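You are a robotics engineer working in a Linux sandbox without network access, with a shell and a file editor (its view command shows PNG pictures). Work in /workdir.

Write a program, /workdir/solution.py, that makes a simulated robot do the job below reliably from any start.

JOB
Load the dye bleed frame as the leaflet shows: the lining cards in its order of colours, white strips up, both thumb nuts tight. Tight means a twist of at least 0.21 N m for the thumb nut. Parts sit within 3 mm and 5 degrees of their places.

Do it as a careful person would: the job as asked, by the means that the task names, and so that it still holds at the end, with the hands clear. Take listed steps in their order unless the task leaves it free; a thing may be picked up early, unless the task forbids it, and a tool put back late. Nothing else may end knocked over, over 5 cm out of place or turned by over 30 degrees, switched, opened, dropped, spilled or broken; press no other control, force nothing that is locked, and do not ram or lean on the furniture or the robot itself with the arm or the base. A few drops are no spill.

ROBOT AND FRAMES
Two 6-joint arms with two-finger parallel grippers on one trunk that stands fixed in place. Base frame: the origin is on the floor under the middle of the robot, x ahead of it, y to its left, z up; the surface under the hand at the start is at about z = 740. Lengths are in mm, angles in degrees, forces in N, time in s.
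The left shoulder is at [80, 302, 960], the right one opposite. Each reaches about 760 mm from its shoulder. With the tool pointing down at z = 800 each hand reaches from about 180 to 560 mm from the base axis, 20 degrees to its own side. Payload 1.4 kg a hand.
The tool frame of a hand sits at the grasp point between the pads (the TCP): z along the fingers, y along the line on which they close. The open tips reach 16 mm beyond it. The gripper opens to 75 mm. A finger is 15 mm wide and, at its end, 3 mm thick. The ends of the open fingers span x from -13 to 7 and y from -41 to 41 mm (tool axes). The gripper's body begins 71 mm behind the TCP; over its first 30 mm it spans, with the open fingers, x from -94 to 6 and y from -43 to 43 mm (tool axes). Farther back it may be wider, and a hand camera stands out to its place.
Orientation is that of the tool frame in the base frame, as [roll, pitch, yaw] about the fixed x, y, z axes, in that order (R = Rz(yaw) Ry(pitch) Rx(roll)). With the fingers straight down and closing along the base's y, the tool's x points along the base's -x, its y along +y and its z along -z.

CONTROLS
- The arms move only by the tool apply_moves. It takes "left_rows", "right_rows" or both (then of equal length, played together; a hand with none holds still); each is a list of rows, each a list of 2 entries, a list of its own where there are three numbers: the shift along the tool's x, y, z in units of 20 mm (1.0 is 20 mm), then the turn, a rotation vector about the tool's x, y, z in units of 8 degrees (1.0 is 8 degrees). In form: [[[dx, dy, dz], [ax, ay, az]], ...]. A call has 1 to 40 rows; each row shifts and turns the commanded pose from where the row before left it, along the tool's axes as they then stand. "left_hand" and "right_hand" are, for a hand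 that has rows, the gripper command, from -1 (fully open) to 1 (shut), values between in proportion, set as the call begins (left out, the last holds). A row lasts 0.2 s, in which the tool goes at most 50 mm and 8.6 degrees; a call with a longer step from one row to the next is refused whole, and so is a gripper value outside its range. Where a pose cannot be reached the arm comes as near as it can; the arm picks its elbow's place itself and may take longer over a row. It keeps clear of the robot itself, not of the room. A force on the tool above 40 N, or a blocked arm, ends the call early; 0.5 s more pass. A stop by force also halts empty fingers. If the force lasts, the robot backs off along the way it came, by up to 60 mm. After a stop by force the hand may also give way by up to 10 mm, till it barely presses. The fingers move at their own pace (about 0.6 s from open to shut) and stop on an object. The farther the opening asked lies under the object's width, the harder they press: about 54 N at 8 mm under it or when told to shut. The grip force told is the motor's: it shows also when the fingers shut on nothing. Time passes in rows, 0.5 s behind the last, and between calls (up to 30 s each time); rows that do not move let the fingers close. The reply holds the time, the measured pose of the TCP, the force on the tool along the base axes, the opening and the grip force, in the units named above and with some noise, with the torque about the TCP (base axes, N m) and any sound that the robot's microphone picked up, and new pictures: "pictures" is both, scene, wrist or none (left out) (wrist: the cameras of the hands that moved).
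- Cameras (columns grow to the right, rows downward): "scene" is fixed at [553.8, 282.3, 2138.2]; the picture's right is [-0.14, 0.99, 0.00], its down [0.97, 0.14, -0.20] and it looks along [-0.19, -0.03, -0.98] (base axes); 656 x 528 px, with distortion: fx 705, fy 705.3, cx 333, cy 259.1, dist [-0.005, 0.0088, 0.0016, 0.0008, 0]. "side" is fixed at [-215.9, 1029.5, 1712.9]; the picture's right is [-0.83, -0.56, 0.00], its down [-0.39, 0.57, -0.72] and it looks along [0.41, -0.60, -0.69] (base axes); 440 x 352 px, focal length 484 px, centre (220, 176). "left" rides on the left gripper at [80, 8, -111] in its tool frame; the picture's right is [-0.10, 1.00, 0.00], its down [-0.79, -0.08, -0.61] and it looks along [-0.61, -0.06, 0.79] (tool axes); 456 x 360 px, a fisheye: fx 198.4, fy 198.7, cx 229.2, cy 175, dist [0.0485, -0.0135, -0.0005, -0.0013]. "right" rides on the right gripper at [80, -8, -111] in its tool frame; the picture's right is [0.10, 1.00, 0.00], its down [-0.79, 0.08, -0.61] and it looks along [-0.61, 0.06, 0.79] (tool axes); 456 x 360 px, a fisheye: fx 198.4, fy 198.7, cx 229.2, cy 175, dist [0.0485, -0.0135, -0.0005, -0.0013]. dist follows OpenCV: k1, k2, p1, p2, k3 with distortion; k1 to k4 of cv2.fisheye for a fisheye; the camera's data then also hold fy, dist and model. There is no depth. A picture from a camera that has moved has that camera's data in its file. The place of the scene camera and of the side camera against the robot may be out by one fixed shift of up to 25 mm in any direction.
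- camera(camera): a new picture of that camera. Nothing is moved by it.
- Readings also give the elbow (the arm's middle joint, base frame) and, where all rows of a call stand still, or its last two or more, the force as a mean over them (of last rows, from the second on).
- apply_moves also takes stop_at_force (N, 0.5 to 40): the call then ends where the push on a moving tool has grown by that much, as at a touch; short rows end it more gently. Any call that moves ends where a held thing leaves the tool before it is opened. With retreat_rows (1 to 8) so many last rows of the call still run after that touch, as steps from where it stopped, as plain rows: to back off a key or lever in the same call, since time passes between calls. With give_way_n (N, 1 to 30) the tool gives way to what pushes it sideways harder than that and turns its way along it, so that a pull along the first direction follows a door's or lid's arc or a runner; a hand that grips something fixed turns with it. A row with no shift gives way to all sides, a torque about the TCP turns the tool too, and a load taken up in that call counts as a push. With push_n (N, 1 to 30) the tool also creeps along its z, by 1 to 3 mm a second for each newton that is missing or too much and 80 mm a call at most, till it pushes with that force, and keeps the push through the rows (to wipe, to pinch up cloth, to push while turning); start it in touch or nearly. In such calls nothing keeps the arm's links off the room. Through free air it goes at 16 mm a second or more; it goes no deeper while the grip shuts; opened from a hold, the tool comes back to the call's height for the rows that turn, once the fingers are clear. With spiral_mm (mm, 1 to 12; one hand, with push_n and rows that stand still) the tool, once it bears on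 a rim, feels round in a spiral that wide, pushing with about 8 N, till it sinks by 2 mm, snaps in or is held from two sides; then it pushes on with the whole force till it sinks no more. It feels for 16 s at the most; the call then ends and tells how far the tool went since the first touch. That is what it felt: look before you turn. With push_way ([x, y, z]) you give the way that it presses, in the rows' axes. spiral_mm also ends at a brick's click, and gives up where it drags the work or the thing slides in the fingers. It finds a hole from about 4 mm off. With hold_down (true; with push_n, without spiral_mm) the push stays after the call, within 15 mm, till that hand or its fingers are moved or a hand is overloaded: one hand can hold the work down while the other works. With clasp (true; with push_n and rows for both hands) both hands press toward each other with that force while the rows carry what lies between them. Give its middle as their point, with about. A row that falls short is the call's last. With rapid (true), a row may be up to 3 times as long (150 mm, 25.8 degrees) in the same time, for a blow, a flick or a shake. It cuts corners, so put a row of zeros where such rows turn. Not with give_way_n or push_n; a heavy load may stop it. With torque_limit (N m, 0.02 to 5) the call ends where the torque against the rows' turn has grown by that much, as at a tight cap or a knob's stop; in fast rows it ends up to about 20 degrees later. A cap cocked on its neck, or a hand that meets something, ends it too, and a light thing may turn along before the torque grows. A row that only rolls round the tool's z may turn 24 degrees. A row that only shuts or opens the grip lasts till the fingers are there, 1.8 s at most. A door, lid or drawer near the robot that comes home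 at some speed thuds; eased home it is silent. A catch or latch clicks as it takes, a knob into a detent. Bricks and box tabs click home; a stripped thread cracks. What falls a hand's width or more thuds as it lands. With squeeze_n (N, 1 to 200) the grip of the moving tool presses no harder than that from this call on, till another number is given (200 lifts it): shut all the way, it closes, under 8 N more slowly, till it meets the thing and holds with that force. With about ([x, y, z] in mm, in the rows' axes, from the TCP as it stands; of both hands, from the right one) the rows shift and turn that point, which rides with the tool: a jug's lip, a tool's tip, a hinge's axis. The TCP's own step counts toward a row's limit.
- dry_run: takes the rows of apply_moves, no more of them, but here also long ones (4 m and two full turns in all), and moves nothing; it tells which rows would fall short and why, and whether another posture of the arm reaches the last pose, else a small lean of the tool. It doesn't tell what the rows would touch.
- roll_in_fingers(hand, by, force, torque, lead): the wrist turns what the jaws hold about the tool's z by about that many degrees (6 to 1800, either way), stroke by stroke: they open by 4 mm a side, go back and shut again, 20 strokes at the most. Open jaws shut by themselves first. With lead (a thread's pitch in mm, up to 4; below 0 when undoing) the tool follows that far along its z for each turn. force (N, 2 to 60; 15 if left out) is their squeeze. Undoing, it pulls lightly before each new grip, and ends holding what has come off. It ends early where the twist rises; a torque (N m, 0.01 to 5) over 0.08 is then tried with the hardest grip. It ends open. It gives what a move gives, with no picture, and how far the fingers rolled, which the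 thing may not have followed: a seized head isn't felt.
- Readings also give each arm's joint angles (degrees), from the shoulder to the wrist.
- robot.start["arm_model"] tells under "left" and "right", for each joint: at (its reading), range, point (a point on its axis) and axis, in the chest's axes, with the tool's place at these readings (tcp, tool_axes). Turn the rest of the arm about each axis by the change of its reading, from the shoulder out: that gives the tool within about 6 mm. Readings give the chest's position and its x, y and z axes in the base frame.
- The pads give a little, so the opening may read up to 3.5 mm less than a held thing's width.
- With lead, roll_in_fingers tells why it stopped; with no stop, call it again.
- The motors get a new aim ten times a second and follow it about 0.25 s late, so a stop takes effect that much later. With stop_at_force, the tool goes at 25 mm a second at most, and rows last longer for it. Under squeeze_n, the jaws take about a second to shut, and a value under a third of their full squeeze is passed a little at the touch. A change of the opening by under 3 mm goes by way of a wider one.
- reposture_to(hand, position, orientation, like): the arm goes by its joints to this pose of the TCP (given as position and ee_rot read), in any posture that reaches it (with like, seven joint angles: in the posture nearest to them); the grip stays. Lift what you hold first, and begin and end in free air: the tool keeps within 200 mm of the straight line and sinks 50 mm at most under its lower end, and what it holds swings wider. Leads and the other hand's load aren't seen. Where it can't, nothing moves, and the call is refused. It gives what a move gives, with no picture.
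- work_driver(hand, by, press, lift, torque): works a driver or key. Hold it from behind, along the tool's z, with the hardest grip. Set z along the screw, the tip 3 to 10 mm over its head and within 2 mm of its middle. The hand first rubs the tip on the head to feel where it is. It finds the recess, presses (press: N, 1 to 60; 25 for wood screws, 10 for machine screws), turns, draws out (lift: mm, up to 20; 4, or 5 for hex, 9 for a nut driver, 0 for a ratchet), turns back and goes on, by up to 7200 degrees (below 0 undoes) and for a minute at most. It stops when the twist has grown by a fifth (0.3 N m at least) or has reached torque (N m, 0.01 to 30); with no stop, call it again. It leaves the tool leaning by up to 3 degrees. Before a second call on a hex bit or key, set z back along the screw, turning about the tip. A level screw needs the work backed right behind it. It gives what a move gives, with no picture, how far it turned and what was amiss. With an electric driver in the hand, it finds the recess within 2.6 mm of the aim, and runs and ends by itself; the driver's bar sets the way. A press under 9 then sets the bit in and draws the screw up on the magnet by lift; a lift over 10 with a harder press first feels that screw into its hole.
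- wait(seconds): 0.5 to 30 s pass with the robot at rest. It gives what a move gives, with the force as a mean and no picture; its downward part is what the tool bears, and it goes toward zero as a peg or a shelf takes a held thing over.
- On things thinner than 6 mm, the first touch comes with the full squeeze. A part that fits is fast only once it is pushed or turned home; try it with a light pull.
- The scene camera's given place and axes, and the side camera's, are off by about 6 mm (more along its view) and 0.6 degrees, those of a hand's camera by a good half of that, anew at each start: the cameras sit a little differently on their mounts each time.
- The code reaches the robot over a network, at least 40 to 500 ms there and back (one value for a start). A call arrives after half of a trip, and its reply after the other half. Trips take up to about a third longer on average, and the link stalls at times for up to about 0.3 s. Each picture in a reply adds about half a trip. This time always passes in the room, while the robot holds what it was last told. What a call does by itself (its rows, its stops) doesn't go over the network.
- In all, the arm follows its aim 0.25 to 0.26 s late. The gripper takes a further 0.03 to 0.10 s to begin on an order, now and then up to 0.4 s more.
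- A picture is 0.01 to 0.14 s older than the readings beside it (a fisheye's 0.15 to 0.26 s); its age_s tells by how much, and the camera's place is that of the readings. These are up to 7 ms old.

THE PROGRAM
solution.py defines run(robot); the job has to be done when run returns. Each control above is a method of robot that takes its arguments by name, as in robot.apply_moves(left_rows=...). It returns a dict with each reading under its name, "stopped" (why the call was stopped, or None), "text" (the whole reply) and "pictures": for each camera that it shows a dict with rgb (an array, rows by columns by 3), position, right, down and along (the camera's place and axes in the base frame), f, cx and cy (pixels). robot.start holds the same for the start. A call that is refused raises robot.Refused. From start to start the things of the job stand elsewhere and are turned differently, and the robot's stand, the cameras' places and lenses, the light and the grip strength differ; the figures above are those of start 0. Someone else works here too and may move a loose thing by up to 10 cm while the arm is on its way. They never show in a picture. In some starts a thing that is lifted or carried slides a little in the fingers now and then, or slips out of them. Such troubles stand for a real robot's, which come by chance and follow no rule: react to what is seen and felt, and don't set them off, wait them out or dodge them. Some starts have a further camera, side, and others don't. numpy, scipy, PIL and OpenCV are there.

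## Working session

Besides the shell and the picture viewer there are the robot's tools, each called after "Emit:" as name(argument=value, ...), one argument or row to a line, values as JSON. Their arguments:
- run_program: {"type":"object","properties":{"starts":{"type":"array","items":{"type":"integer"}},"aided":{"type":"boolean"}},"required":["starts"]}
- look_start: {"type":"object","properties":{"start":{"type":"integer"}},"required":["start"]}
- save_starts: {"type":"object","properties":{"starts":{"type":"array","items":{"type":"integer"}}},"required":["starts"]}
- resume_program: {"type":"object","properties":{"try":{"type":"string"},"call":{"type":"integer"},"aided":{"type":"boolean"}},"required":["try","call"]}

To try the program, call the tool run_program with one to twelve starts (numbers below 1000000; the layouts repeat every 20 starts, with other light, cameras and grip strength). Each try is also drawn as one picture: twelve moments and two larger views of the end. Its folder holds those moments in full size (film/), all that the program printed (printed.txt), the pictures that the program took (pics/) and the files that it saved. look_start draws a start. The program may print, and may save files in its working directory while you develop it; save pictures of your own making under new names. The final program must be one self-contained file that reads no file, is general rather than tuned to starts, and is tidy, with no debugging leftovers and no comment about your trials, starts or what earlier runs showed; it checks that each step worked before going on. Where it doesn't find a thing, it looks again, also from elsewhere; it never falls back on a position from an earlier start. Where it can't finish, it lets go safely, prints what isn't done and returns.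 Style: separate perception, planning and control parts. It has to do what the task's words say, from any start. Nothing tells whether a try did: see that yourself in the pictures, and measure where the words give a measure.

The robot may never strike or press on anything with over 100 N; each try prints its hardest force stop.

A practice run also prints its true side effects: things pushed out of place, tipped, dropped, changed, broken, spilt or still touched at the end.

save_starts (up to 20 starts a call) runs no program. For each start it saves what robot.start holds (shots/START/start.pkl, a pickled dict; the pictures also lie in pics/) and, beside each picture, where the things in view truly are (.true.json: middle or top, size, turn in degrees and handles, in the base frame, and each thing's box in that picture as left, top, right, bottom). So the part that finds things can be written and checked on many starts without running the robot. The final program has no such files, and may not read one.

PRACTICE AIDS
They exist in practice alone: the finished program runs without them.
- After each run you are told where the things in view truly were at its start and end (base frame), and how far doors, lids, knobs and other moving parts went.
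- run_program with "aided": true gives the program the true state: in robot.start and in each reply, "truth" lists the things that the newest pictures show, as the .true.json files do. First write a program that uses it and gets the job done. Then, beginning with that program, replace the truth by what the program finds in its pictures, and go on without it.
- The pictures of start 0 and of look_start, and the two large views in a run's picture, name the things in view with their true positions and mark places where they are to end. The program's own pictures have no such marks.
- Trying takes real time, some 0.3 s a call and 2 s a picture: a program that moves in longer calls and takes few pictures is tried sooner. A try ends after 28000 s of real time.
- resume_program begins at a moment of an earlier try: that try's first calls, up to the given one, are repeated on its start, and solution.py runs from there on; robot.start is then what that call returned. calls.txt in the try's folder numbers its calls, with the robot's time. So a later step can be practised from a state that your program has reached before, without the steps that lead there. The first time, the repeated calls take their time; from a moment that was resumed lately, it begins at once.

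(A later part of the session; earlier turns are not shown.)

```bash
cd /workdir && cat src/50_planning.py
```

```text
# ======================================================================================
# Planning: grips, placements, viewpoints and routes that are within reach and clear of things.
# Options are compared by their cost; an option that cannot be done costs infinitely much.
# ======================================================================================

LEAST_MARGIN, LEAST_GAP, ROUTE_GAP = 1.5, 1.0, 15.0
FINGERTIP = 15.7
LEANS = np.arange(-10.0, 41.0, 5.0)
TRAY_SHIFT = 42.0
PARKED = np.array([-85.0, -5.0, 100.0, 75.0, 90.0, 0.0])
SURROUNDINGS = [([Block(1500, 4000, BENCH - 30, BENCH, x=950), Block(256, 874, 783, 848, x=51)]
                 + [Rod(45, 848, 1020, SHOULDER[0], sign * SHOULDER[1]) for sign in (1, -1)], np.eye(4))]


class Handling:
    """How a kind of part is gripped: the fingertips' height over its underside, the squeeze, and
    the most that it may be tilted sideways while it is put in."""

    def __init__(self, tips, most_tilt=0.0, squeeze=200.0):
        self.tips, self.most_tilt, self.squeeze = tips, most_tilt, squeeze


HANDLING = {PIN: Handling(47.0), PLATE: Handling(-1.5, 10.0), TOP_PLATE: Handling(0.0, 8.0), WASHER: Handling(-2.5),
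            NUT: Handling(6.5), RAIL: Handling(2.0),
            **{card: Handling(-3.0, 10.0, squeeze=8.0) for card in CARDS.values()}}


class Gate:
    """A height at which a part's underside passes into something, and its corners that must pass."""

    def __init__(self, height, along=0.0, across=0.0):
        self.height, self.across = height, across
        self.corners = np.array([(x, y, 0.0) for x in (along, -along) for y in (across, -across)])


class Slot:
    """A part's seat on the base, and the gates on its way there."""

    def __init__(self, kind, place, height, gates):
        self.kind, self.seat, self.gates = kind, shift(*place, height), gates


def assembly(colours):
    """The slots in the order in which the leaflet fills them."""
    slots, height = [Slot(PIN, hole, HOLE_FLOOR, [Gate(DECK)]) for hole in HOLES], DECK
    between_studs, between_pins = Gate(STUD_TOP, STUDS[0][0]), Gate(PIN_TOP, HOLES[0][0], PLATE.width / 2)
    for kind in [layer for colour in colours for layer in (PLATE, CARDS[colour])] + [PLATE]:
        slots.append(Slot(kind, (0, 0), height, [between_studs, between_pins]))
        height += kind.face
    slots.append(Slot(TOP_PLATE, (0, 0), height, [between_studs]))
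    for kind, beneath in ((WASHER, TOP_PLATE), (NUT, WASHER)):
        height += beneath.face
        slots += [Slot(kind, stud, height, [Gate(STUD_TOP)]) for stud in STUDS]
    return slots


@functools.lru_cache
def hand_spheres(opening):
    """The hand as rows (x, y, z, radius) in the tool frame."""
    levels = [-71.0, -49.0, -30.0, -15.6, -7.0, 12.8, FINGERTIP]
    back, front, thick = [-94, -68.6, -42.7, -29.4, -21.5, -5.3, -4.6], [9, 9, 8.7, 8.5, 8.2, 7.5, 5.8], [25, 20, 12, 6.3, 5.4, 3, 3]
    finger = []
    for z in np.r_[FINGERTIP:-40:-3.5, -45:-71:-6]:
        xs, ys = (np.linspace(start, end, int((end - start) / (4 if z > -40 else 8)) + 2) for start, end in (
            (np.interp(z, levels, back), np.interp(z, levels, front)), (0.0, np.interp(z, levels, thick))))
        finger += [(x, opening / 2 + y, z, 0) for x in xs for y in ys if x in xs[[0, -1]] or y in ys[[0, -1]]]
    body = [(x, y, -85, 14) for x in range(-84, 0, 16) for y in span(32, 16)]
    wrist = [(WRIST_IN_TOOL[0], 0, z, 38) for z in range(-120, -260, -25)]
    camera = [(x, 0, -122, 14) for x in range(0, 70, 14)] + [(86, 0, -116, 22)]
    return np.vstack([finger, np.multiply(finger, [1, -1, 1, 1]), body, wrist, camera])


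def part_spheres(kind):
    body = kind.solids[0]
    if kind.is_round:
        return np.array([(0, 0, z, body.radius) for z in np.linspace(min(body.radius, kind.face / 2), kind.face, 8)])
    return np.c_[grid(*body.high[:2], 7.0).reshape(-1, 3) + kind.face / 2 * UP][:, [0, 1, 2, 2]]


def moved_spheres(pose, spheres):
    return np.c_[apply(pose, spheres[:, :3]), spheres[:, 3]]


def fingertips(opening):
    return np.array([(x, sign * (opening / 2 + 1.5), FINGERTIP) for x in (5.8, -4.6) for sign in (1, -1)])


def opening_for(kind):
    return min(FULL_OPENING, kind.width + 15)


class Obstacles:
    """The solids of some shapes and of the robot's surroundings, in the base frame."""

    def __init__(self, shapes):
        solids = [(solid, pose) for group, pose in SURROUNDINGS + shapes for solid in group if solid.planes is not None]
        corners = [apply(pose, solid.corners()) for solid, pose in solids]
        self.low, self.high = np.array([c.min(axis=0) for c in corners]), np.array([c.max(axis=0) for c in corners])
        self.planes = [(solid.planes * [1, 1, 1, -1]) @ inv(pose) for solid, pose in solids]

    def gap(self, spheres, pose, above=-np.inf, enough=25.0):
        """The least distance from the spheres to the solids that reach above some height."""
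        points, radii = apply(pose, spheres[:, :3]).T.copy(), spheres[:, 3]
        low, high = (points - radii).min(axis=1) - enough, (points + radii).max(axis=1) + enough
        near = np.all((self.low < high) & (self.high > low), axis=1) & (self.high[:, 2] > above)
        return min([enough] + [((self.planes[index][:, :3] @ points + self.planes[index][:, 3:]).max(axis=0) - radii).min()
                               for index in np.flatnonzero(near)])


def strain(arm, poses):
    """The cost of working near the ends of the arm's reach."""
    margin = min(joint_margin(arm.calibration.joints(pose)) for pose in poses)
    return 4 / margin if margin > LEAST_MARGIN else np.inf


def tightness(obstacles, tool, opening, doubt=0.0):
    """The cost of bringing the hand near to things, other than those beneath its fingertips."""
    gap = obstacles.gap(hand_spheres(opening), tool, apply(tool, fingertips(opening))[:, 2].min() + 0.6) - doubt
    return 5 / gap if gap > LEAST_GAP else np.inf


def cheapest(options, further, patience=np.inf):
    """The best of (cost, option) pairs; `further` gives an option's remaining cost and its plan."""
    best = np.inf, None
    for cost, option in sorted(options, key=lambda pair: pair[0]):
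        if cost >= best[0] or patience <= 0:
            break
        more, plan = further(*option)
        patience -= more < np.inf
        if cost + more < best[0]:
            best = cost + more, plan
    return best


def yaws_for(kind):
    return np.arange(0.0, 360.0, kind.period or 15.0)


def grip_on(kind, lean, offset=0.0, side=0.0):
    """The tool's pose in the frame of a part that it grips."""
    attitude = pointing(0, lean, side)
    tips = apply(attitude, fingertips(kind.width))[:, 2]
    middle = apply(attitude, [1 + 0.07 * lean, 0, FINGERTIP - 3])
    return shift(offset - middle[0], -middle[1], HANDLING[kind].tips - max(tips[::2].min(), tips[1::2].min())) @ attitude


class Grasp:
    """A way to pick a thing up: the turn of its frame, and the tool's pose in the turned frame."""

    def __init__(self, yaw, grip):
        self.yaw, self.grip = yaw, grip

    def tool(self, thing, world):
        """The tool's pose, and by how much it had to be raised to keep the fingertips off the floor."""
        tool = thing.pose @ turn(z=self.yaw) @ self.grip
        tips = apply(tool, np.vstack([fingertips(thing.kind.width), fingertips(opening_for(thing.kind))]))
        floor = world.floor(tips, world.shapes_near(thing), height_of(thing.pose) + 2)
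        rise = max(0.0, np.max(BENCH + floor - tips[:, 2]))
        return shift(z=rise) @ tool, rise


@functools.lru_cache
def grips_for(kind, plain):
    """Rows (cost, grip, the part's pose in the tool frame if the grip had no sideways tilt)."""
    offsets, sides = ([0.0], [0.0]) if plain or kind.is_round else (span(8, 8), span(12, 2))
    return [((abs(lean - 14) / 22) ** 3 + abs(offset) / 30 + abs(side) / 8 + (side / 7) ** 2,
             grip_on(kind, lean, offset, side), inv(grip_on(kind, lean, offset)))
            for lean, offset, side in itertools.product(LEANS, offsets, sides)]


def remembered(cost):
    """A function of a pose that is worked out once for each pose."""
    known = functools.lru_cache(None)(lambda numbers: cost(np.reshape(numbers, (4, 4))))
    return lambda pose: known(tuple(pose.ravel()))


def plan_grasp(arm, thing, world, onward=lambda held: 0.0, plain=False, obstacles=None):
    """The best grasp, given the `onward` cost of a part's pose in the tool frame: (cost, grasp)."""
    kind, obstacles = thing.kind, obstacles or Obstacles(world.shapes(but=thing))

    def further(grasp):
        tool = thing.pose @ turn(z=grasp.yaw) @ grasp.grip
        cost = strain(arm, [tool, shift(z=22) @ tool])
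        if cost < np.inf:
            tool, rise = grasp.tool(thing, world)
            overlap = kind.face - HANDLING[kind].tips - rise
            cost += 3 / overlap + tightness(obstacles, tool, opening_for(kind)) if overlap > 2.2 else np.inf
        return cost, grasp

    return cheapest([(cost + onward(held), (Grasp(yaw, grip),)) for cost, grip, held in grips_for(kind, plain)
                     for yaw in yaws_for(kind)], further)


class Placement:
    """A way to put a held part in: its attitude on the seat, and the height of its release."""

    def __init__(self, attitude, drop):
        self.attitude, self.drop = attitude, drop


def plan_placement(arm, kind, held, seat, rise, obstacles, most=0.0):
    """The best placement of a part that comes down from `rise` mm above, tilted by so much at most."""
    options = []
    lowest = np.vstack([apply(inv(held), fingertips(kind.width))] + [solid.corners() for solid in kind.solids])
    for yaw, side in itertools.product(yaws_for(kind), span(most, 2)):
        attitude = turn(z=yaw) @ turn(x=side)
        tool, drop = seat @ attitude @ inv(held), 0.5 - apply(attitude, lowest)[:, 2].min()
        cost = abs(side) / (most + 1) * 3 + strain(arm, [shift(z=drop) @ tool, shift(z=rise + drop) @ tool])
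        options.append((cost, (attitude, tool, drop)))

    def further(attitude, tool, least):
        return cheapest([(0.15 * extra, (least + extra,)) for extra in (0, 2, 4, 6, 8, 11)],
                        lambda drop: (tightness(obstacles, shift(z=drop) @ tool, kind.width + 8), Placement(attitude, drop)))

    return cheapest(options, further)


def plan_filling(arm, slot, held, world, obstacles):
    seat = world.base.pose @ slot.seat
    cost, placement = plan_placement(arm, slot.kind, held, seat, slot.gates[0].height + 6 - height_of(seat),
                                     obstacles, HANDLING[slot.kind].most_tilt)
    if slot.kind is NUT and placement:
        start, end = plan_stroke(arm, seat @ shift(z=8), held, yaw_of(placement.attitude))
        cost += 300 / min(start - end + 1, 200)
    return cost, placement


def filling_cost(arm, slot, world):
    """The cost of filling a slot, as a function of the part's pose in the tool frame."""
    obstacles = Obstacles(world.shapes())
    return remembered(lambda held: plan_filling(arm, slot, held, world, obstacles)[0])


def distance_from(arm, pose):
    return norm(pose[:2, 3] - mirrored(arm.side, shift(*SHOULDER))[:2, 3])


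def resting_places(kind, world, carrier, taker, onward, count=25):
    """Free places on the bench or on rails from which `taker` can go on with a part: (cost, (seat,))."""
    obstacles, body = Obstacles(world.shapes()), part_spheres(kind)
    spots = [(shift(*point), np.arange(0.0, 180.0, 180.0 if kind.is_round else 22.5), 1.0)
             for point in (BENCH_MIDDLE + grid(*BENCH_EXTENT, 20.0)).reshape(-1, 3)
             if depth_within(world.outline, point) > kind.solids[0].reach + 12]
    spots += [(tray.pose @ shift(along, row, RAIL_TOP), [0.0], 0.0) for tray in world.trays for row in TRAY_ROWS
              for along in span(92 - kind.solids[0].reach, 20) if tray.kind is TRAY and not kind.is_round]
    options, places = [], []
    for spot_pose, yaws, cost in spots:
        far = np.array([distance_from(arm, spot_pose) for arm in (carrier, taker)])
        if far.max() < 630 and obstacles.gap(body[:1] * 0 + [0, 0, 2, kind.width / 2], spot_pose, spot_pose[2, 3] + 1) > 8:
            options += [(cost + np.sum(((far - 360) / 170) ** 4), spot_pose @ turn(z=yaw)) for yaw in yaws]
    for cost, seat in sorted(options, key=lambda option: option[0]):
        room = obstacles.gap(body, seat, seat[2, 3] + 1)
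        if room > 8 and len(places) < count:
            cost += 12 / room + plan_grasp(taker, Thing(kind, seat), world, onward, True, obstacles)[0]
            places += [(cost, (seat,))] * bool(cost < np.inf)
    return places


def plan_rest(arm, kind, held, places, obstacles):
    """Where and how to put a held part down: (cost, (seat, placement))."""
    def further(seat):
        cost, placement = plan_placement(arm, kind, held, seat, 15, obstacles)
        return cost, (seat, placement)

    return cheapest(places, further, patience=6)


def plan_relay(carrier, taker, thing, world, onward):
    """How to take a part to where `taker` can pick it up well: (cost, carrier, onward cost, places)."""
    places, obstacles = resting_places(thing.kind, world, carrier, taker, onward), Obstacles(world.shapes(but=thing))
    resting = remembered(lambda held: plan_rest(carrier, thing.kind, held, places, obstacles)[0] / 2)
    return plan_grasp(carrier, thing, world, resting, obstacles=obstacles)[0], carrier, resting, places


def plan_drawing(arm, tray, thing, world):
    """How to draw a tray nearer for the sake of a part on it: (cost, (rail, grasp, shift))."""
    riders = [tray] + world.lying_on(tray)
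    others = Obstacles([shape for shape in world.shapes() if not any(shape[1] is rider.pose for rider in riders)])
    rim = np.insert(tray.kind.solids[0].outline(1000 * UP)[::4, :3], 3, 0, axis=1)
    inward = mirrored(arm.side, shift(*SHOULDER))[:2, 3] - thing.pose[:2, 3]
    for angle in (0, 15, -15, 30, -30, 45, -45):
        draw = shift(*apply(turn(z=angle), np.r_[TRAY_SHIFT * unit(inward), 0]))
        if others.gap(rim, draw @ tray.pose, BENCH + 1) > 6:
            break
    else:
        return np.inf, None

    def further(rail):
        cost, grasp = plan_grasp(arm, rail, world, plain=True)
        return cost + (strain(arm, [draw @ grasp.tool(rail, world)[0]]) if grasp else 0), (rail, grasp, draw)

    return cheapest([(np.hypot(along, across / 3) / 40, (Thing(RAIL, tray.pose @ shift(along, across, TRAY_FLOOR)),))
                     for along in span(75, 25) for across in RAILS], further)


def viewpoint(arm, target, yaw, lean, distance, obstacles):
    """Joint angles for a look at a point, tipped outward as far as reach requires; or None."""
    outward = target[:2] - mirrored(arm.side, shift(*SHOULDER))[:2, 3]
    facing = shift(*target) @ turn(z=np.degrees(np.arctan2(outward[1], outward[0])))
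    for tip in range(0, 55, 5):
        tool = facing @ turn(y=-tip) @ pointing(yaw, lean) @ shift(-10, 0, -distance)
        joints = arm.calibration.joints(tool)
        if joint_margin(joints) > 2 * LEAST_MARGIN and obstacles.gap(hand_spheres(FULL_OPENING), tool) > 20:
            return joints
    return None


def raised(arm, joints, rise):
    """Joint angles that lift the tool: straight up if it reaches there, else by the shoulder."""
    tool = arm.calibration.tool(joints)
    upright = arm.calibration.joints(shift(z=rise) @ tool)
    if joint_margin(upright) > min(LEAST_MARGIN, joint_margin(joints)) - 1e-3:
        return upright
    return joints + np.eye(6)[1] * rise / joint_effects(arm.side, joints, tool[:3, 3])[2, 1]


def plan_route(arm, goal, spheres, obstacles):
    """Joint angles, one for each row, that lead to the goal at the lowest level that is clear."""
    ends = [arm.joints, goal]
    tools = [arm.calibration.tool(joints) for joints in ends]
    heights = [np.min(apply(tool, spheres[:, :3])[:, 2] - spheres[:, 3]) - BENCH for tool in tools]
    gaps = np.array([obstacles.gap(spheres, tool) for tool in tools])
    best_slack, best = -np.inf, None
    for level in (0, 40, 65, 90, 115, 145, 190, 250):
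        first, last = (raised(arm, joints, max(0.0, level - height)) for joints, height in zip(ends, heights))
        path, slack = [], np.inf
        for start, end in ((ends[0], first), (first, last), (last, goal)):
            length = norm((arm.calibration.tool(end) - arm.calibration.tool(start))[:3, 3])
            path += list(np.linspace(start, end, int(np.ceil(max(length / 28, np.abs(end - start).max() / 5.5) - 0.01)) + 1)[1:])
        for joints in path[:-1]:
            tool = arm.calibration.tool(joints)
            wanted = np.min(gaps - 1.5 + 0.15 * norm([(tool - end)[:3, 3] for end in tools], axis=1))
            slack = min(slack, obstacles.gap(spheres, tool) - min(ROUTE_GAP, wanted))
            if slack < best_slack:
                break
        if slack > best_slack:
            best_slack, best = slack, path or [goal]
        if slack >= 0:
            break
    return best


def plan_stroke(arm, axis, held, yaw):
    """The ends of the range of turns about a stud, around `yaw`, through which a nut can be led."""
    ends = []
    for way in (5.0, -5.0):
        end = yaw
        while abs(end - yaw) < 240 and strain(arm, [axis @ turn(z=end + way) @ inv(held)]) < 2 / LEAST_MARGIN:
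            end += way
        ends.append(end)
    return ends
```

Emit:
run_program(
  starts=[0,10],
  aided=true,
)

```text
start 0: the program ran to its end; ended at 386 s after 223 calls; force stops 0; side effects: none; picture: runs/017_start0/film.png
truly, at the start (base frame, mm): frame base middle [488.0, 318.0, 783.0], turned -13.0 degrees; red lining card middle [415.0, -114.0, 753.0], turned -87.0 degrees; acrylic plate middle [337.0, 470.0, 755.0], turned -69.0 degrees; green lining card middle [309.0, -9.0, 753.0], turned -87.0 degrees; acrylic plate middle [298.0, 573.0, 755.0], turned -69.0 degrees; yellow lining card middle [409.0, -4.0, 753.0], turned -87.0 degrees; acrylic plate middle [431.0, 506.0, 755.0], turned -69.0 degrees; acrylic plate middle [524.0, 541.0, 755.0], turned -69.0 degrees; purple lining card middle [315.0, -119.0, 753.0], turned -87.0 degrees; guide pin middle [322.0, 250.0, 774.0], turned -94.0 degrees; guide pin middle [320.0, 206.0, 774.0], turned -94.0 degrees; guide pin middle [317.0, 162.0, 774.0], turned -94.0 degrees; acrylic plate middle [392.0, 609.0, 755.0], turned -69.0 degrees; guide pin middle [314.0, 118.0, 774.0], turned -94.0 degrees; brass washer middle [273.0, 217.0, 753.0], turned -94.0 degrees; brass washer middle [270.0, 157.0, 753.0], turned -94.0 degrees
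truly, at the end (base frame, mm): frame base middle [488.0, 318.0, 783.0], turned -13.0 degrees; red lining card middle [415.0, -114.0, 753.0], turned -87.0 degrees; acrylic plate middle [337.0, 470.0, 755.0], turned -69.0 degrees; green lining card middle [309.0, -9.0, 753.0], turned -87.0 degrees; acrylic plate middle [298.0, 573.0, 755.0], turned -69.0 degrees; yellow lining card middle [409.0, -4.0, 753.0], turned -87.0 degrees; acrylic plate middle [431.0, 506.0, 755.0], turned -69.0 degrees; acrylic plate middle [524.0, 541.0, 755.0], turned -69.0 degrees; purple lining card middle [315.0, -119.0, 753.0], turned -87.0 degrees; guide pin middle [453.0, 290.0, 774.0], turned 122.0 degrees; guide pin middle [477.0, 348.0, 763.0], turned 94.0 degrees; guide pin middle [470.0, 358.0, 774.0], turned 45.0 degrees; acrylic plate middle [392.0, 609.0, 755.0], turned -69.0 degrees; guide pin middle [500.0, 282.0, 788.0], turned -30.0 degrees; brass washer middle [273.0, 217.0, 753.0], turned -94.0 degrees; brass washer middle [270.0, 157.0, 753.0], turned -94.0 degrees
Trouble: the pin does not sit right.
Trouble: no pin is to be seen.
Trouble: no pin is to be seen.
Trouble: no pin is to be seen.
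Trouble: no pin is to be seen.
Trouble: no pin is to be seen.
Trouble: no pin is to be seen.
Not done: pin, plate, red card, plate, green card, plate, yellow card, plate, purple card, plate, top plate, washer, washer, thumb nut, thumb nut

start 10: the program ran to its end; ended at 823 s after 417 calls; force stops 0; side effects: none; picture: runs/017_start10/film.png
truly, at the start (base frame, mm): frame base middle [476.0, 226.0, 783.0], turned -42.0 degrees; red lining card middle [444.0, -92.0, 753.0], turned -88.0 degrees; acrylic plate middle [319.0, 523.0, 755.0], turned -94.0 degrees; green lining card middle [340.0, 14.0, 753.0], turned -88.0 degrees; acrylic plate middle [327.0, 633.0, 755.0], turned -94.0 degrees; yellow lining card middle [440.0, 18.0, 753.0], turned -88.0 degrees; acrylic plate middle [418.0, 516.0, 755.0], turned -94.0 degrees; acrylic plate middle [518.0, 509.0, 755.0], turned -94.0 degrees; purple lining card middle [344.0, -95.0, 753.0], turned -88.0 degrees; guide pin middle [316.0, 276.0, 774.0], turned -90.0 degrees; guide pin middle [316.0, 232.0, 774.0], turned -90.0 degrees; guide pin middle [316.0, 188.0, 774.0], turned -90.0 degrees; acrylic plate middle [426.0, 625.0, 755.0], turned -94.0 degrees; guide pin middle [316.0, 144.0, 774.0], turned -90.0 degrees; brass washer middle [269.0, 239.0, 753.0], turned -90.0 degrees; brass washer middle [269.0, 179.0, 753.0], turned -90.0 degrees
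truly, at the end (base frame, mm): frame base middle [476.0, 226.0, 783.0], turned -42.0 degrees; red lining card middle [475.0, 226.0, 765.0], turned -42.0 degrees; acrylic plate middle [476.0, 226.0, 761.0], turned 138.0 degrees; green lining card middle [340.0, 14.0, 753.0], turned -88.0 degrees; acrylic plate middle [327.0, 633.0, 755.0], turned -94.0 degrees; yellow lining card middle [440.0, 18.0, 753.0], turned -88.0 degrees; acrylic plate middle [314.0, 530.0, 755.0], turned -93.0 degrees; acrylic plate middle [518.0, 509.0, 755.0], turned -94.0 degrees; purple lining card middle [344.0, -95.0, 753.0], turned -88.0 degrees; guide pin middle [433.0, 218.0, 774.0], turned 92.0 degrees; guide pin middle [480.0, 270.0, 774.0], turned -148.0 degrees; guide pin middle [472.0, 182.0, 774.0], turned -55.0 degrees; acrylic plate middle [426.0, 625.0, 755.0], turned -94.0 degrees; guide pin middle [520.0, 234.0, 774.0], turned 92.0 degrees; brass washer middle [269.0, 239.0, 753.0], turned -90.0 degrees; brass washer middle [269.0, 179.0, 753.0], turned -90.0 degrees
Trouble: the plate cannot be put in as it is held.
Trouble: the plate is not where it was.
Trouble: the plate cannot be put in as it is held.
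Trouble: the plate cannot be put in as it is held.
Trouble: the plate cannot be put in as it is held.
Trouble: the plate is not where it was.
Trouble: the plate is not where it was.
Trouble: the plate is not where it was.
Trouble: the plate cannot be put in as it is held.
Not done: plate, green card, plate, yellow card, plate, purple card, plate, top plate, washer, washer, thumb nut, thumb nut
```

```bash
cd /workdir && cut -c1-200 runs/017_start0/out.txt | head -230
```

```text
  11.6 #4 survey [('base', 499, 312, 0), ('tray', 423, 549, 0), ('tray', 424, -65, 0), ('pin t', 309, 178, 0), ('red c', 426, -120, 12), ('green', 320, -15, 12), ('yello', 420, -10, 12), ('purpl', 326
  26.8 #8 sight base [13.46  6.64  1.56  2.28  0.26  1.06] 0.96 v002
  26.8 #8   cal left [ 0.32 -0.04 -0.14 -0.04  2.06 -0.4 ] misfit 0.2 [ 1.07 -1.28  2.85 -0.09  0.19 -0.01] 1
  31.1 #10 sight base [-0.08 -2.77 -0.23  0.34 -0.03  0.26] 0.99 v003
  31.1 #10   cal left [ 0.35 -0.15  0.04 -0.19  2.1  -0.92] misfit 1.3 [ 1.   -1.44  2.75 -0.17  0.25 -0.06] 2
  37.6 #12 sight base [-0.67  2.03 -0.64  0.45  0.35 -0.1 ] 0.96 v004
  37.6 #12   cal left [ 0.37 -0.18  0.07 -0.12  2.29 -0.61] misfit 1.5 [ 1.05 -1.36  2.74 -0.15  0.24 -0.13] 3
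  41.9 #14 sight base [ 1.46 -0.92  0.46 -0.03 -0.3   0.18] 0.96 v005
  41.9 #14   cal left [ 0.37 -0.14  0.01 -0.18  2.28 -0.73] misfit 1.4 [ 1.13 -1.38  2.71 -0.14  0.2  -0.13] 4
  46.7 #16 sight base [-1.24  0.49  0.82  0.14  0.26 -0.22] 0.95 v006
  46.7 #16   cal left [ 0.35 -0.19  0.13 -0.19  2.27 -1.04] misfit 1.3 [ 1.08 -1.37  2.68 -0.15  0.21 -0.14] 5
  50.4 #18 sight pin tray [ -7.24 -16.2    3.32   0.18   0.71   0.63] 0.87 v007
  50.4 #18   cal left [ 0.35 -0.55  0.78 -0.51  2.18 -1.22] misfit 3.9 [ 1.1  -1.33  2.75 -0.13  0.21 -0.15] 6
  55.9 #20 sight tray [16.46 13.66  1.82 -0.03 -0.02  0.04] 0.80 v008
  55.9 #20   cal left [ 0.65 -0.39  0.6  -0.48  2.18 -1.23] misfit 3.8 [ 1.1  -1.33  2.73 -0.15  0.2  -0.15] 7
  62.6 #22 sight tray [ 6.52 15.41  1.8   0.78  0.57 -0.27] 0.96 v009
  62.6 #22   cal left [ 0.59 -0.24  0.43 -0.46  2.26 -1.36] misfit 3.9 [ 1.1  -1.36  2.71 -0.17  0.21 -0.15] 8
  62.6 #22 scene error [ 3.67 -4.27 -2.54  0.36  0.25 -0.27]
  62.6 #22 survey [('base', 485, 321, 0), ('tray', 407, 559, 0), ('tray', 411, -57, 0), ('pin t', 295, 185, 0), ('red c', 413, -112, 12), ('green', 307, -8, 12), ('yello', 407, -2, 12), ('purpl', 313,
  76.5 #24 leaflet ['red', 'green', 'yellow', 'purple'] v011
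  76.5 #24 === FILL 0 pin
  76.5 #24 pick left pin [320.85 250.54 744.  ]
  82.4 #27     level pin [-1.41  0.4   0.4  -0.25  0.09  0.  ] sup 0.92 n 49 z 4.4 v012
  84.6 #29     level pin [-1.2  -0.01 -0.44 -0.25  0.1  -0.  ] sup 1.00 n 51 z 3.6 v013
  86.9 #31     settle True [ 0.85  0.56  0.3  -0.14  0.49  0.35]
  92.3 #34   shut 8.5 tips [51.52 51.43 53.36 53.27] [0.7 0.1 0.5]
  94.7 #36     held pin [-0.43 -0.23  0.85  0.01  0.09 -0.  ] sup 0.98 n 44 z 30.5 v014
 101.8 #38     held pin [-0.37  0.89  0.31  1.22 -0.1  -0.01] sup 0.94 n 45 z 49.9 v015
 101.8 #38     level base [-2.07 -1.11 -1.6   0.26  0.22 -0.15] sup 0.97 n 401 z -1.6 v016
 101.8 #38  enter 18.0 tilt 0 drop 0.5 lean 10
 104.8 #40     held pin [-0.13 -0.24  0.04 -0.52  0.18  0.  ] sup 0.93 n 25 z 17.7 v017
 104.8 #40     level base [ 0.14 -0.26 -1.69  0.35  0.32  0.06] sup 0.99 n 397 z -1.7 v018
 109.1 #44     settle True [ 0.29 -0.1  -0.47  0.85 -0.25  0.97]
 110.0 #45     held pin [ 0.41  0.22 -0.06  0.46 -0.61 -0.  ] sup 0.81 n 21 z 19.8 v019
 110.0 #45     level base [-0.21 -0.14 -0.86  0.27  0.31  0.03] sup 0.98 n 390 z -0.9 v020
 112.9 #47   excess -7.8 [0.48 1.15 6.2 ] [0.1 0.  0.7]
 113.7 #48     held pin [-0. -0.  0.  0.  0. -0.] sup 0.00 n 0 z 9.4 v021
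 113.7 #48     level base [ 0.08  1.57 -1.31  0.17  0.22 -0.21] sup 0.98 n 391 z -1.3 v022
 113.7 #48   excess -7.3 [ 0.29 -0.34  6.66] [0.5 0.6 0. ]
 116.4 #50   let go at [ 27.21  34.87   3.99   0.53  -0.4  120.19] [-1.9  1.1  3. ]
 119.6 #53     level base [-0.35  0.32 -0.68  0.11  0.36 -0.11] sup 0.94 n 388 z -0.7 v023
 119.6 #53     seated pin [ 0.29 -0.08  1.32  0.57  0.05 -0.  ] sup 0.91 n 30 z 4.5 v024
 119.6 #53 === FILL 1 pin
 119.6 #53 pick left pin [318.15 206.63 744.  ]
 123.6 #56     level pin [-1.16  0.74 -1.38  0.24 -0.04  0.  ] sup 0.86 n 44 z 2.6 v025
 125.8 #58     level pin [-1.5   0.12 -1.03  0.13 -0.04  0.  ] sup 0.92 n 47 z 3.0 v026
 128.1 #60     settle True [0.52 0.24 0.9  0.19 0.47 0.02]
 132.1 #62   shut 8.5 tips [50.04 50.08 51.84 51.89] [-1.9  0.1  0.2]
 134.6 #64     held pin [ 1.74 -0.01 -0.2   0.53 -1.54  0.  ] sup 0.96 n 47 z 27.7 v027
 141.5 #66     held pin [-0.82 -0.1   0.77 -0.13  1.1  -0.  ] sup 1.00 n 48 z 51.8 v028
 141.5 #66     level base [ 1.05 -2.4  -0.73 -0.06 -0.11  0.15] sup 0.94 n 385 z -0.7 v029
 141.5 #66  enter 18.0 tilt 0 drop 0.5 lean 10
 144.5 #68     held pin [-2.62  0.17 -0.01  0.31  3.05  0.  ] sup 0.97 n 34 z 19.2 v030
 144.5 #68     level base [-0.37  1.2  -0.51 -0.11 -0.02 -0.18] sup 0.99 n 379 z -0.5 v031
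 152.8 #76     settle True [-0.15 -0.26 -0.19 -0.04 -2.04 -0.53]
 153.6 #77     held pin [-5.45  0.   -0.08 -0.24  6.33  0.  ] sup 0.85 n 29 z 20.7 v032
 153.6 #77     level base [-0.15 -0.21 -0.11 -0.06 -0.01  0.05] sup 0.98 n 376 z -0.1 v033
 160.8 #84     settle True [ 0.53 -0.26  0.28  0.49 -1.56 -0.89]
 161.6 #85     held pin [-5.92 -0.22  0.48 -0.54  6.58 -0.  ] sup 0.79 n 23 z 21.3 v034
 161.6 #85     level base [-0.23 -0.18 -0.63 -0.24  0.1   0.06] sup 0.98 n 367 z -0.6 v035
 167.8 #91     settle True [ 0.63 -0.19 -0.7   0.92 -1.38 -0.43]
 168.6 #92     held pin [ 4.53  0.06  0.    0.2  -4.53  0.01] sup 0.85 n 23 z 21.1 v036
 168.6 #92     level base [ 0.44 -0.4  -0.61 -0.28 -0.13  0.07] sup 0.96 n 363 z -0.6 v037
 171.7 #95     settle True [-0.07  0.39  0.53 -0.73  1.26 -0.15]
 172.5 #96     held pin [ 18.45  -0.57  -4.94   0.33 -10.68   0.03] sup 1.00 n 20 z 15.7 v038
 172.5 #96     level base [ 0.09 -0.53 -0.56 -0.29 -0.1  -0.03] sup 0.97 n 381 z -0.6 v039
 182.9 #106     settle False [-0.12  1.07  0.13 -0.63  2.14  0.45]
 185.7 #108   excess -6.4 [0.06 0.57 7.6 ] [-3.1  0.  -1.1]
 186.5 #109     held pin [-0.03 -0.04  0.11  0.05  0.05  0.  ] sup 0.94 n 16 z 11.5 v040
 186.5 #109     level base [ 0.31 -0.34 -0.49 -0.08 -0.05  0.16] sup 0.97 n 372 z -0.5 v041
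 186.5 #109   excess -6.1 [-0.5   0.99  7.9 ] [-1.8  0.2 -0.3]
 189.4 #111   let go at [  25.36  -32.72    9.77   -0.35   -0.07 -120.37] [-1.9  0.7  3.8]
 192.6 #114     level base [-0.18  0.09 -0.   -0.14  0.03 -0.06] sup 0.94 n 384 z -0.0 v042
 192.6 #114     seated pin [-1.1   1.25  6.68 -0.53 -0.18  0.  ] sup 0.91 n 43 z 10.7 v043
 192.6 #114 !!! TROUBLE the pin does not sit right
 199.1 #117 survey [('base', 485, 321, 0), ('tray', 407, 559, 0), ('tray', 411, -57, 0), ('pin t', 294, 186, 0), ('red c', 413, -113, 12), ('green', 307, -8, 12), ('yello', 407, -2, 12), ('purpl', 313
 199.1 #118 === FILL 1 pin
 199.1 #118 pick left pin [314.89 163.85 744.  ]
 219.9 #122     level pin [-0.58  0.39 -0.25 -0.07  0.    0.  ] sup 0.88 n 45 z 3.7 v045
 222.1 #124     level pin [-1.35  0.47 -0.31 -0.16  0.03 -0.  ] sup 0.86 n 44 z 3.7 v046
 225.4 #127     settle True [0.86 0.39 0.45 0.35 0.16 0.46]
 229.4 #129   shut 8.5 tips [50.1  50.21 51.89 51.99] [-1.8  0.6  0.4]
 231.8 #131     held pin [ 2.72 -0.25 -0.28 -0.12 -2.26 -0.  ] sup 0.96 n 45 z 30.4 v047
 238.5 #133     held pin [-0.58 -0.12  0.57  0.08  1.44  0.  ] sup 0.93 n 42 z 52.9 v048
 238.5 #133     level base [-0.78 -2.3  -0.78 -0.06 -0.11 -0.25] sup 0.95 n 385 z -0.8 v049
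 238.5 #133  enter 18.0 tilt 0 drop 0.5 lean 9
 241.5 #135     held pin [ 0.43 -0.27 -0.27 -0.12 -0.15 -0.  ] sup 1.00 n 39 z 21.5 v050
 241.5 #135     level base [-0.92  1.7  -0.61 -0.21  0.02 -0.22] sup 0.95 n 376 z -0.6 v051
 245.7 #139     settle True [ 0.58 -0.15  0.29  0.74  0.32  0.51]
 246.5 #140     held pin [-0.23  0.03 -0.03  0.18  0.3   0.  ] sup 0.91 n 42 z 20.1 v052
 246.5 #140     level base [ 0.07 -1.35 -0.21 -0.16  0.12  0.23] sup 0.94 n 368 z -0.2 v053
 247.6 #141     settle True [ 0.3   0.41  0.71  0.47 -0.08  0.02]
 248.4 #142     held pin [ 0.29  0.01 -0.17  0.18 -0.01  0.  ] sup 0.92 n 35 z 19.9 v054
 248.4 #142     level base [-0.08 -0.07 -0.09 -0.2   0.19 -0.04] sup 0.95 n 369 z -0.1 v055
 251.3 #144   excess -5.9 [-0.4   0.54  8.06] [ 2.   0.6 -1.3]
 252.1 #145     held pin [ 1.08 -0.08 -0.16  0.05 -0.95  0.  ] sup 0.90 n 18 z 11.8 v056
 252.1 #145     level base [-0.12  1.44  0.11 -0.02  0.   -0.17] sup 0.95 n 374 z 0.1 v057
 252.1 #145   excess -6.3 [-0.75 -1.68  7.71] [ 1.2  1.1 -1. ]
 253.6 #146   let go at [  26.41  -37.4     3.51   -0.48   -0.48 -120.09] [-2.1 -0.5 -0.6]
 256.8 #149     level base [-0.05 -1.49  0.21  0.07  0.24  0.18] sup 0.92 n 380 z 0.2 v058
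 256.8 #149     seated pin [ 0.4   0.74  0.96 -0.26 -0.26 -0.  ] sup 0.91 n 49 z 5.0 v059
 256.8 #149 === FILL 2 pin
 256.8 #149 pick left pin [312.78 119.9  744.  ]
 264.0 #152     level pin [ 0.07 -0.09  0.49 -0.18  0.05 -0.  ] sup 0.98 n 52 z 4.5 v060
 266.3 #154     level pin [-1.63  0.74  0.58 -0.09  0.04  0.  ] sup 0.92 n 49 z 4.6 v061
 269.5 #157     settle True [ 0.36  0.38 -0.62  0.26  0.81  0.09]
 273.6 #159   shut 8.5 tips [50.58 50.6  54.09 54.11] [-0.2  0.5  1.4]
 275.9 #161     held pin [-0.3   0.52  2.55  0.76  1.11 -0.  ] sup 0.87 n 41 z 32.1 v062
 279.2 #163     held pin [ 1.07  0.43 -1.3   0.99 -2.14 -0.  ] sup 0.67 n 32 z 48.9 v063
 279.2 #163     level base [-0.17  0.18 -0.59  0.    0.22  0.05] sup 0.93 n 285 z -0.6 v064
 279.2 #163  enter 18.0 tilt 0 drop 0.5 lean 19
 282.1 #165     held pin [ 0.46 -0.74  0.   -1.75 -0.73 -0.  ] sup 0.73 n 36 z 22.1 v065
 282.1 #165     level base [-0.53  1.86 -0.61  0.16  0.25 -0.3 ] sup 0.90 n 278 z -0.6 v066
 289.4 #172     settle True [-0.1  -0.22 -0.49 -0.28 -0.04  0.78]
 290.2 #173     held pin [-0.12 -0.1   0.19 -0.16 -0.04 -0.  ] sup 0.62 n 30 z 21.3 v067
 290.2 #173     level base [-0.24 -0.33 -0.27  0.09  0.2   0.02] sup 0.96 n 287 z -0.3 v068
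 293.6 #175   excess 1.4 [-1.37 -0.64 15.41] [ 0.9 -0.1  9. ]
 293.6 #175   STIR [ 0.9 -0.1  9. ]
 301.4 #177     held pin [ 26.01  -0.72  -1.39   0.22 -27.68   0.06] sup 0.73 n 30 z 19.0 v069
 301.4 #177     level base [ 0.94 -0.08 -0.66  0.04  0.21  0.03] sup 0.89 n 279 z -0.7 v070
 301.4 #177   excess 1.4 [-32.25   6.74  15.44] [-0.9  1.3  2.9]
 305.5 #179     held pin [-2.53 -0.11  0.11 -0.07  1.69 -0.  ] sup 0.87 n 34 z 11.9 v071
 305.5 #179     level base [ 0.5   0.18  0.16 -0.14 -0.03 -0.07] sup 0.95 n 233 z 0.2 v072
 315.0 #188     settle True [0.43 0.39 2.04 0.14 1.77 0.1 ]
 315.9 #189     held pin [-17.95  -0.28   0.48  -0.67  24.87   0.15] sup 0.83 n 43 z 19.3 v073
 315.9 #189     level base [ 1.31 -0.5   0.01 -0.08 -0.32  0.3 ] sup 0.97 n 331 z 0.0 v074
 326.4 #199     settle False [ 1.83 -0.3  -1.22 -0.36 -3.23  0.91]
 327.3 #200     held pin [-0.17 -0.31  0.15 -0.94  0.28  0.  ] sup 0.71 n 37 z 22.3 v075
 327.3 #200     level base [-1.76 -1.17 -0.46  0.06  0.13  0.03] sup 0.97 n 309 z -0.5 v076
 330.7 #203     settle True [-0.07  0.31  0.35 -0.27 -1.06  0.1 ]
 331.5 #204     held pin [ 0.51 -0.27 -0.1  -0.5  -0.47 -0.  ] sup 0.74 n 39 z 20.3 v077
 331.5 #204     level base [-0.8   1.36 -0.49  0.12  0.17 -0.2 ] sup 0.92 n 292 z -0.5 v078
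 333.8 #206     settle True [ 0.07 -0.13  0.48  0.44 -0.9   0.63]
 334.6 #207     held pin [-0.14 -0.04 -0.01 -0.53  0.2  -0.  ] sup 0.73 n 38 z 20.3 v079
 334.6 #207     level base [ 0.07  0.05 -0.36 -0.01  0.13 -0.05] sup 0.93 n 288 z -0.4 v080
 337.6 #209   excess -7.0 [0.55 0.4  6.97] [ 2.5 -0.7 -1.4]
 338.4 #210     held pin [ 0.62 -0.43 -0.15 -0.4  -0.58 -0.  ] sup 0.61 n 23 z 10.5 v081
 338.4 #210     level base [-0.15  0.3  -0.07  0.04  0.1  -0.05] sup 0.91 n 277 z -0.1 v082
 338.4 #210   excess -7.5 [0.22 0.78 6.51] [ 1.5 -0.2 -0.1]
 341.2 #212   let go at [-26.36  34.79   9.37  -0.01  -0.28 165.08] [-2.4 -0.3  3.6]
 344.6 #215     level base [-0.1   0.01  0.03  0.02  0.12 -0.06] sup 0.81 n 272 z 0.0 v083
 344.6 #215     seated pin [-0.99  0.21  1.4   0.61 -0.05  0.  ] sup 0.72 n 38 z 5.5 v084
 344.6 #215 === FILL 3 pin
 344.6 #215 !!! TROUBLE no pin is to be seen
 351.5 #218 survey [('base', 485, 321, 0), ('tray', 407, 559, 0), ('tray', 411, -57, 0), ('pin t', 294, 186, 0), ('red c', 413, -112, 12), ('green', 307, -8, 12), ('yello', 407, -2, 12), ('purpl', 313
 351.5 #219 === FILL 3 pin
 351.5 #219 !!! TROUBLE no pin is to be seen
 351.5 #219 survey [('base', 485, 321, 0), ('tray', 407, 559, 0), ('tray', 411, -57, 0), ('pin t', 294, 186, 0), ('red c', 413, -112, 12), ('green', 307, -8, 12), ('yello', 407, -2, 12), ('purpl', 313
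 351.5 #220 === FILL 3 pin
 351.5 #220 !!! TROUBLE no pin is to be seen
 351.5 #220 survey [('base', 485, 321, 0), ('tray', 407, 559, 0), ('tray', 411, -57, 0), ('pin t', 294, 186, 0), ('red c', 413, -112, 12), ('green', 307, -8, 12), ('yello', 407, -2, 12), ('purpl', 313
 351.5 #221 === FILL 3 pin
 351.5 #221 !!! TROUBLE no pin is to be seen
 351.5 #221 survey [('base', 485, 321, 0), ('tray', 407, 559, 0), ('tray', 411, -57, 0), ('pin t', 295, 186, 0), ('red c', 413, -113, 12), ('green', 307, -8, 12), ('yello', 407, -2, 12), ('purpl', 313
 351.5 #222 === FILL 3 pin
 351.5 #222 !!! TROUBLE no pin is to be seen
 351.5 #222 survey [('base', 485, 321, 0), ('tray', 407, 559, 0), ('tray', 411, -57, 0), ('pin t', 294, 186, 0), ('red c', 413, -112, 12), ('green', 307, -8, 12), ('yello', 407, -2, 12), ('purpl', 313
 351.5 #223 === FILL 3 pin
 351.5 #223 !!! TROUBLE no pin is to be seen
 351.5 #223 !!! TROUBLE nothing helped
 351.5 #223 END built 3 cpu 82
```

```bash
cd /workdir && cat dev/mont.py && cat dev/lib.py && rm -f tmp/a.png && python3 - <<'E'
import cv2,glob,numpy as np
fs=[sorted(glob.glob('runs/017_start0/v%03d*'%i))[0] for i in (27,28,30,32,34,36,38,40,43)]
ims=[cv2.imread(f)[150:520,250:650] for f in fs]
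cv2.imwrite('tmp/a.png',np.vstack([np.hstack(ims[i:i+3]) for i in (0,3,6)]))
E
```

```text
import sys,cv2,numpy as np
def mont(files,out,scale=2,cols=2,crop=None):
    ims=[]
    for f in files:
        im=cv2.imread(f) if isinstance(f,str) else f
        if crop: im=im[crop[1]:crop[3],crop[0]:crop[2]]
        im=cv2.resize(im,None,fx=scale,fy=scale,interpolation=cv2.INTER_CUBIC)
        if isinstance(f,str): cv2.putText(im,f.split('/')[-1][:-4],(5,20),0,.6,(0,255,255),1)
        ims.append(im)
    H=max(i.shape[0] for i in ims);W=max(i.shape[1] for i in ims)
    ims=[cv2.copyMakeBorder(i,0,H-i.shape[0],0,W-i.shape[1],0) for i in ims]
    while len(ims)%cols: ims.append(ims[0]*0)
    cv2.imwrite(out,np.vstack([np.hstack(ims[i:i+cols]) for i in range(0,len(ims),cols)]))
if __name__=='__main__':
    d=sys.argv[1]; scale=float(sys.argv[2]); cols=int(sys.argv[3]); crop=eval(sys.argv[4])
    mont([f'{d}/{n}.png' for n in sys.argv[5:]],'/workdir/tmp/a.png',scale,cols,crop)
import pickle,time,glob,json,sys
for f in sorted(glob.glob('/workdir/src/[1-7]*.py')): exec(compile(open(f).read(),f,'exec'))
np.set_printoptions(precision=2,suppress=True,linewidth=200)
sys.path.insert(0,'/workdir/dev')
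from mont import mont
def rpose(s,h):
    P=shift(*s[h+'_position']);P[:3,:3]=Rotation.from_euler('xyz',s[h+'_ee_rot'],degrees=True).as_matrix();return P
def start(i): return pickle.load(open(f'/workdir/shots/{i}/start.pkl','rb'))
def draw(view,items,s=3,others=(),im=None,box=None):
    if im is None: im=cv2.resize(view.rgb[:,:,::-1],None,fx=s,fy=s,interpolation=cv2.INTER_CUBIC)
    allp=[]
    for solids,pose in items:
        o=visible_outline(view,solids,pose,[x for x in list(items)+list(others) if x[1] is not pose])
        for (u,v),t in zip(view.project(apply(pose,o[:,:3])),o[:,6]):
            allp.append((u,v));cv2.circle(im,(int(round(((u+.5)*s-.5)*4)),int(round(((v+.5)*s-.5)*4))),3,{0:(0,0,255),1:(255,0,255),-1:(0,255,0)}[int(t)],-1,cv2.LINE_AA,2)
    if box is not None and allp:
        c=((np.min(allp,0)+np.max(allp,0))/2*s).astype(int);im=cv2.getRectSubPix(im,(box[0],box[1]),(float(c[0]),float(c[1])))
    return im
def campose(p):
    P=np.eye(4);P[:3,:]=np.c_[p['right'],p['down'],p['along'],p['position']];return P
def true_things(i):
    T={}
    for f in glob.glob(f'/workdir/shots/{i}/pics/*.true.json'):
        for t in json.load(open(f))['things']: T[(t['name'],)+tuple(np.round(t['centre']))]=t
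    return list(T.values())
```

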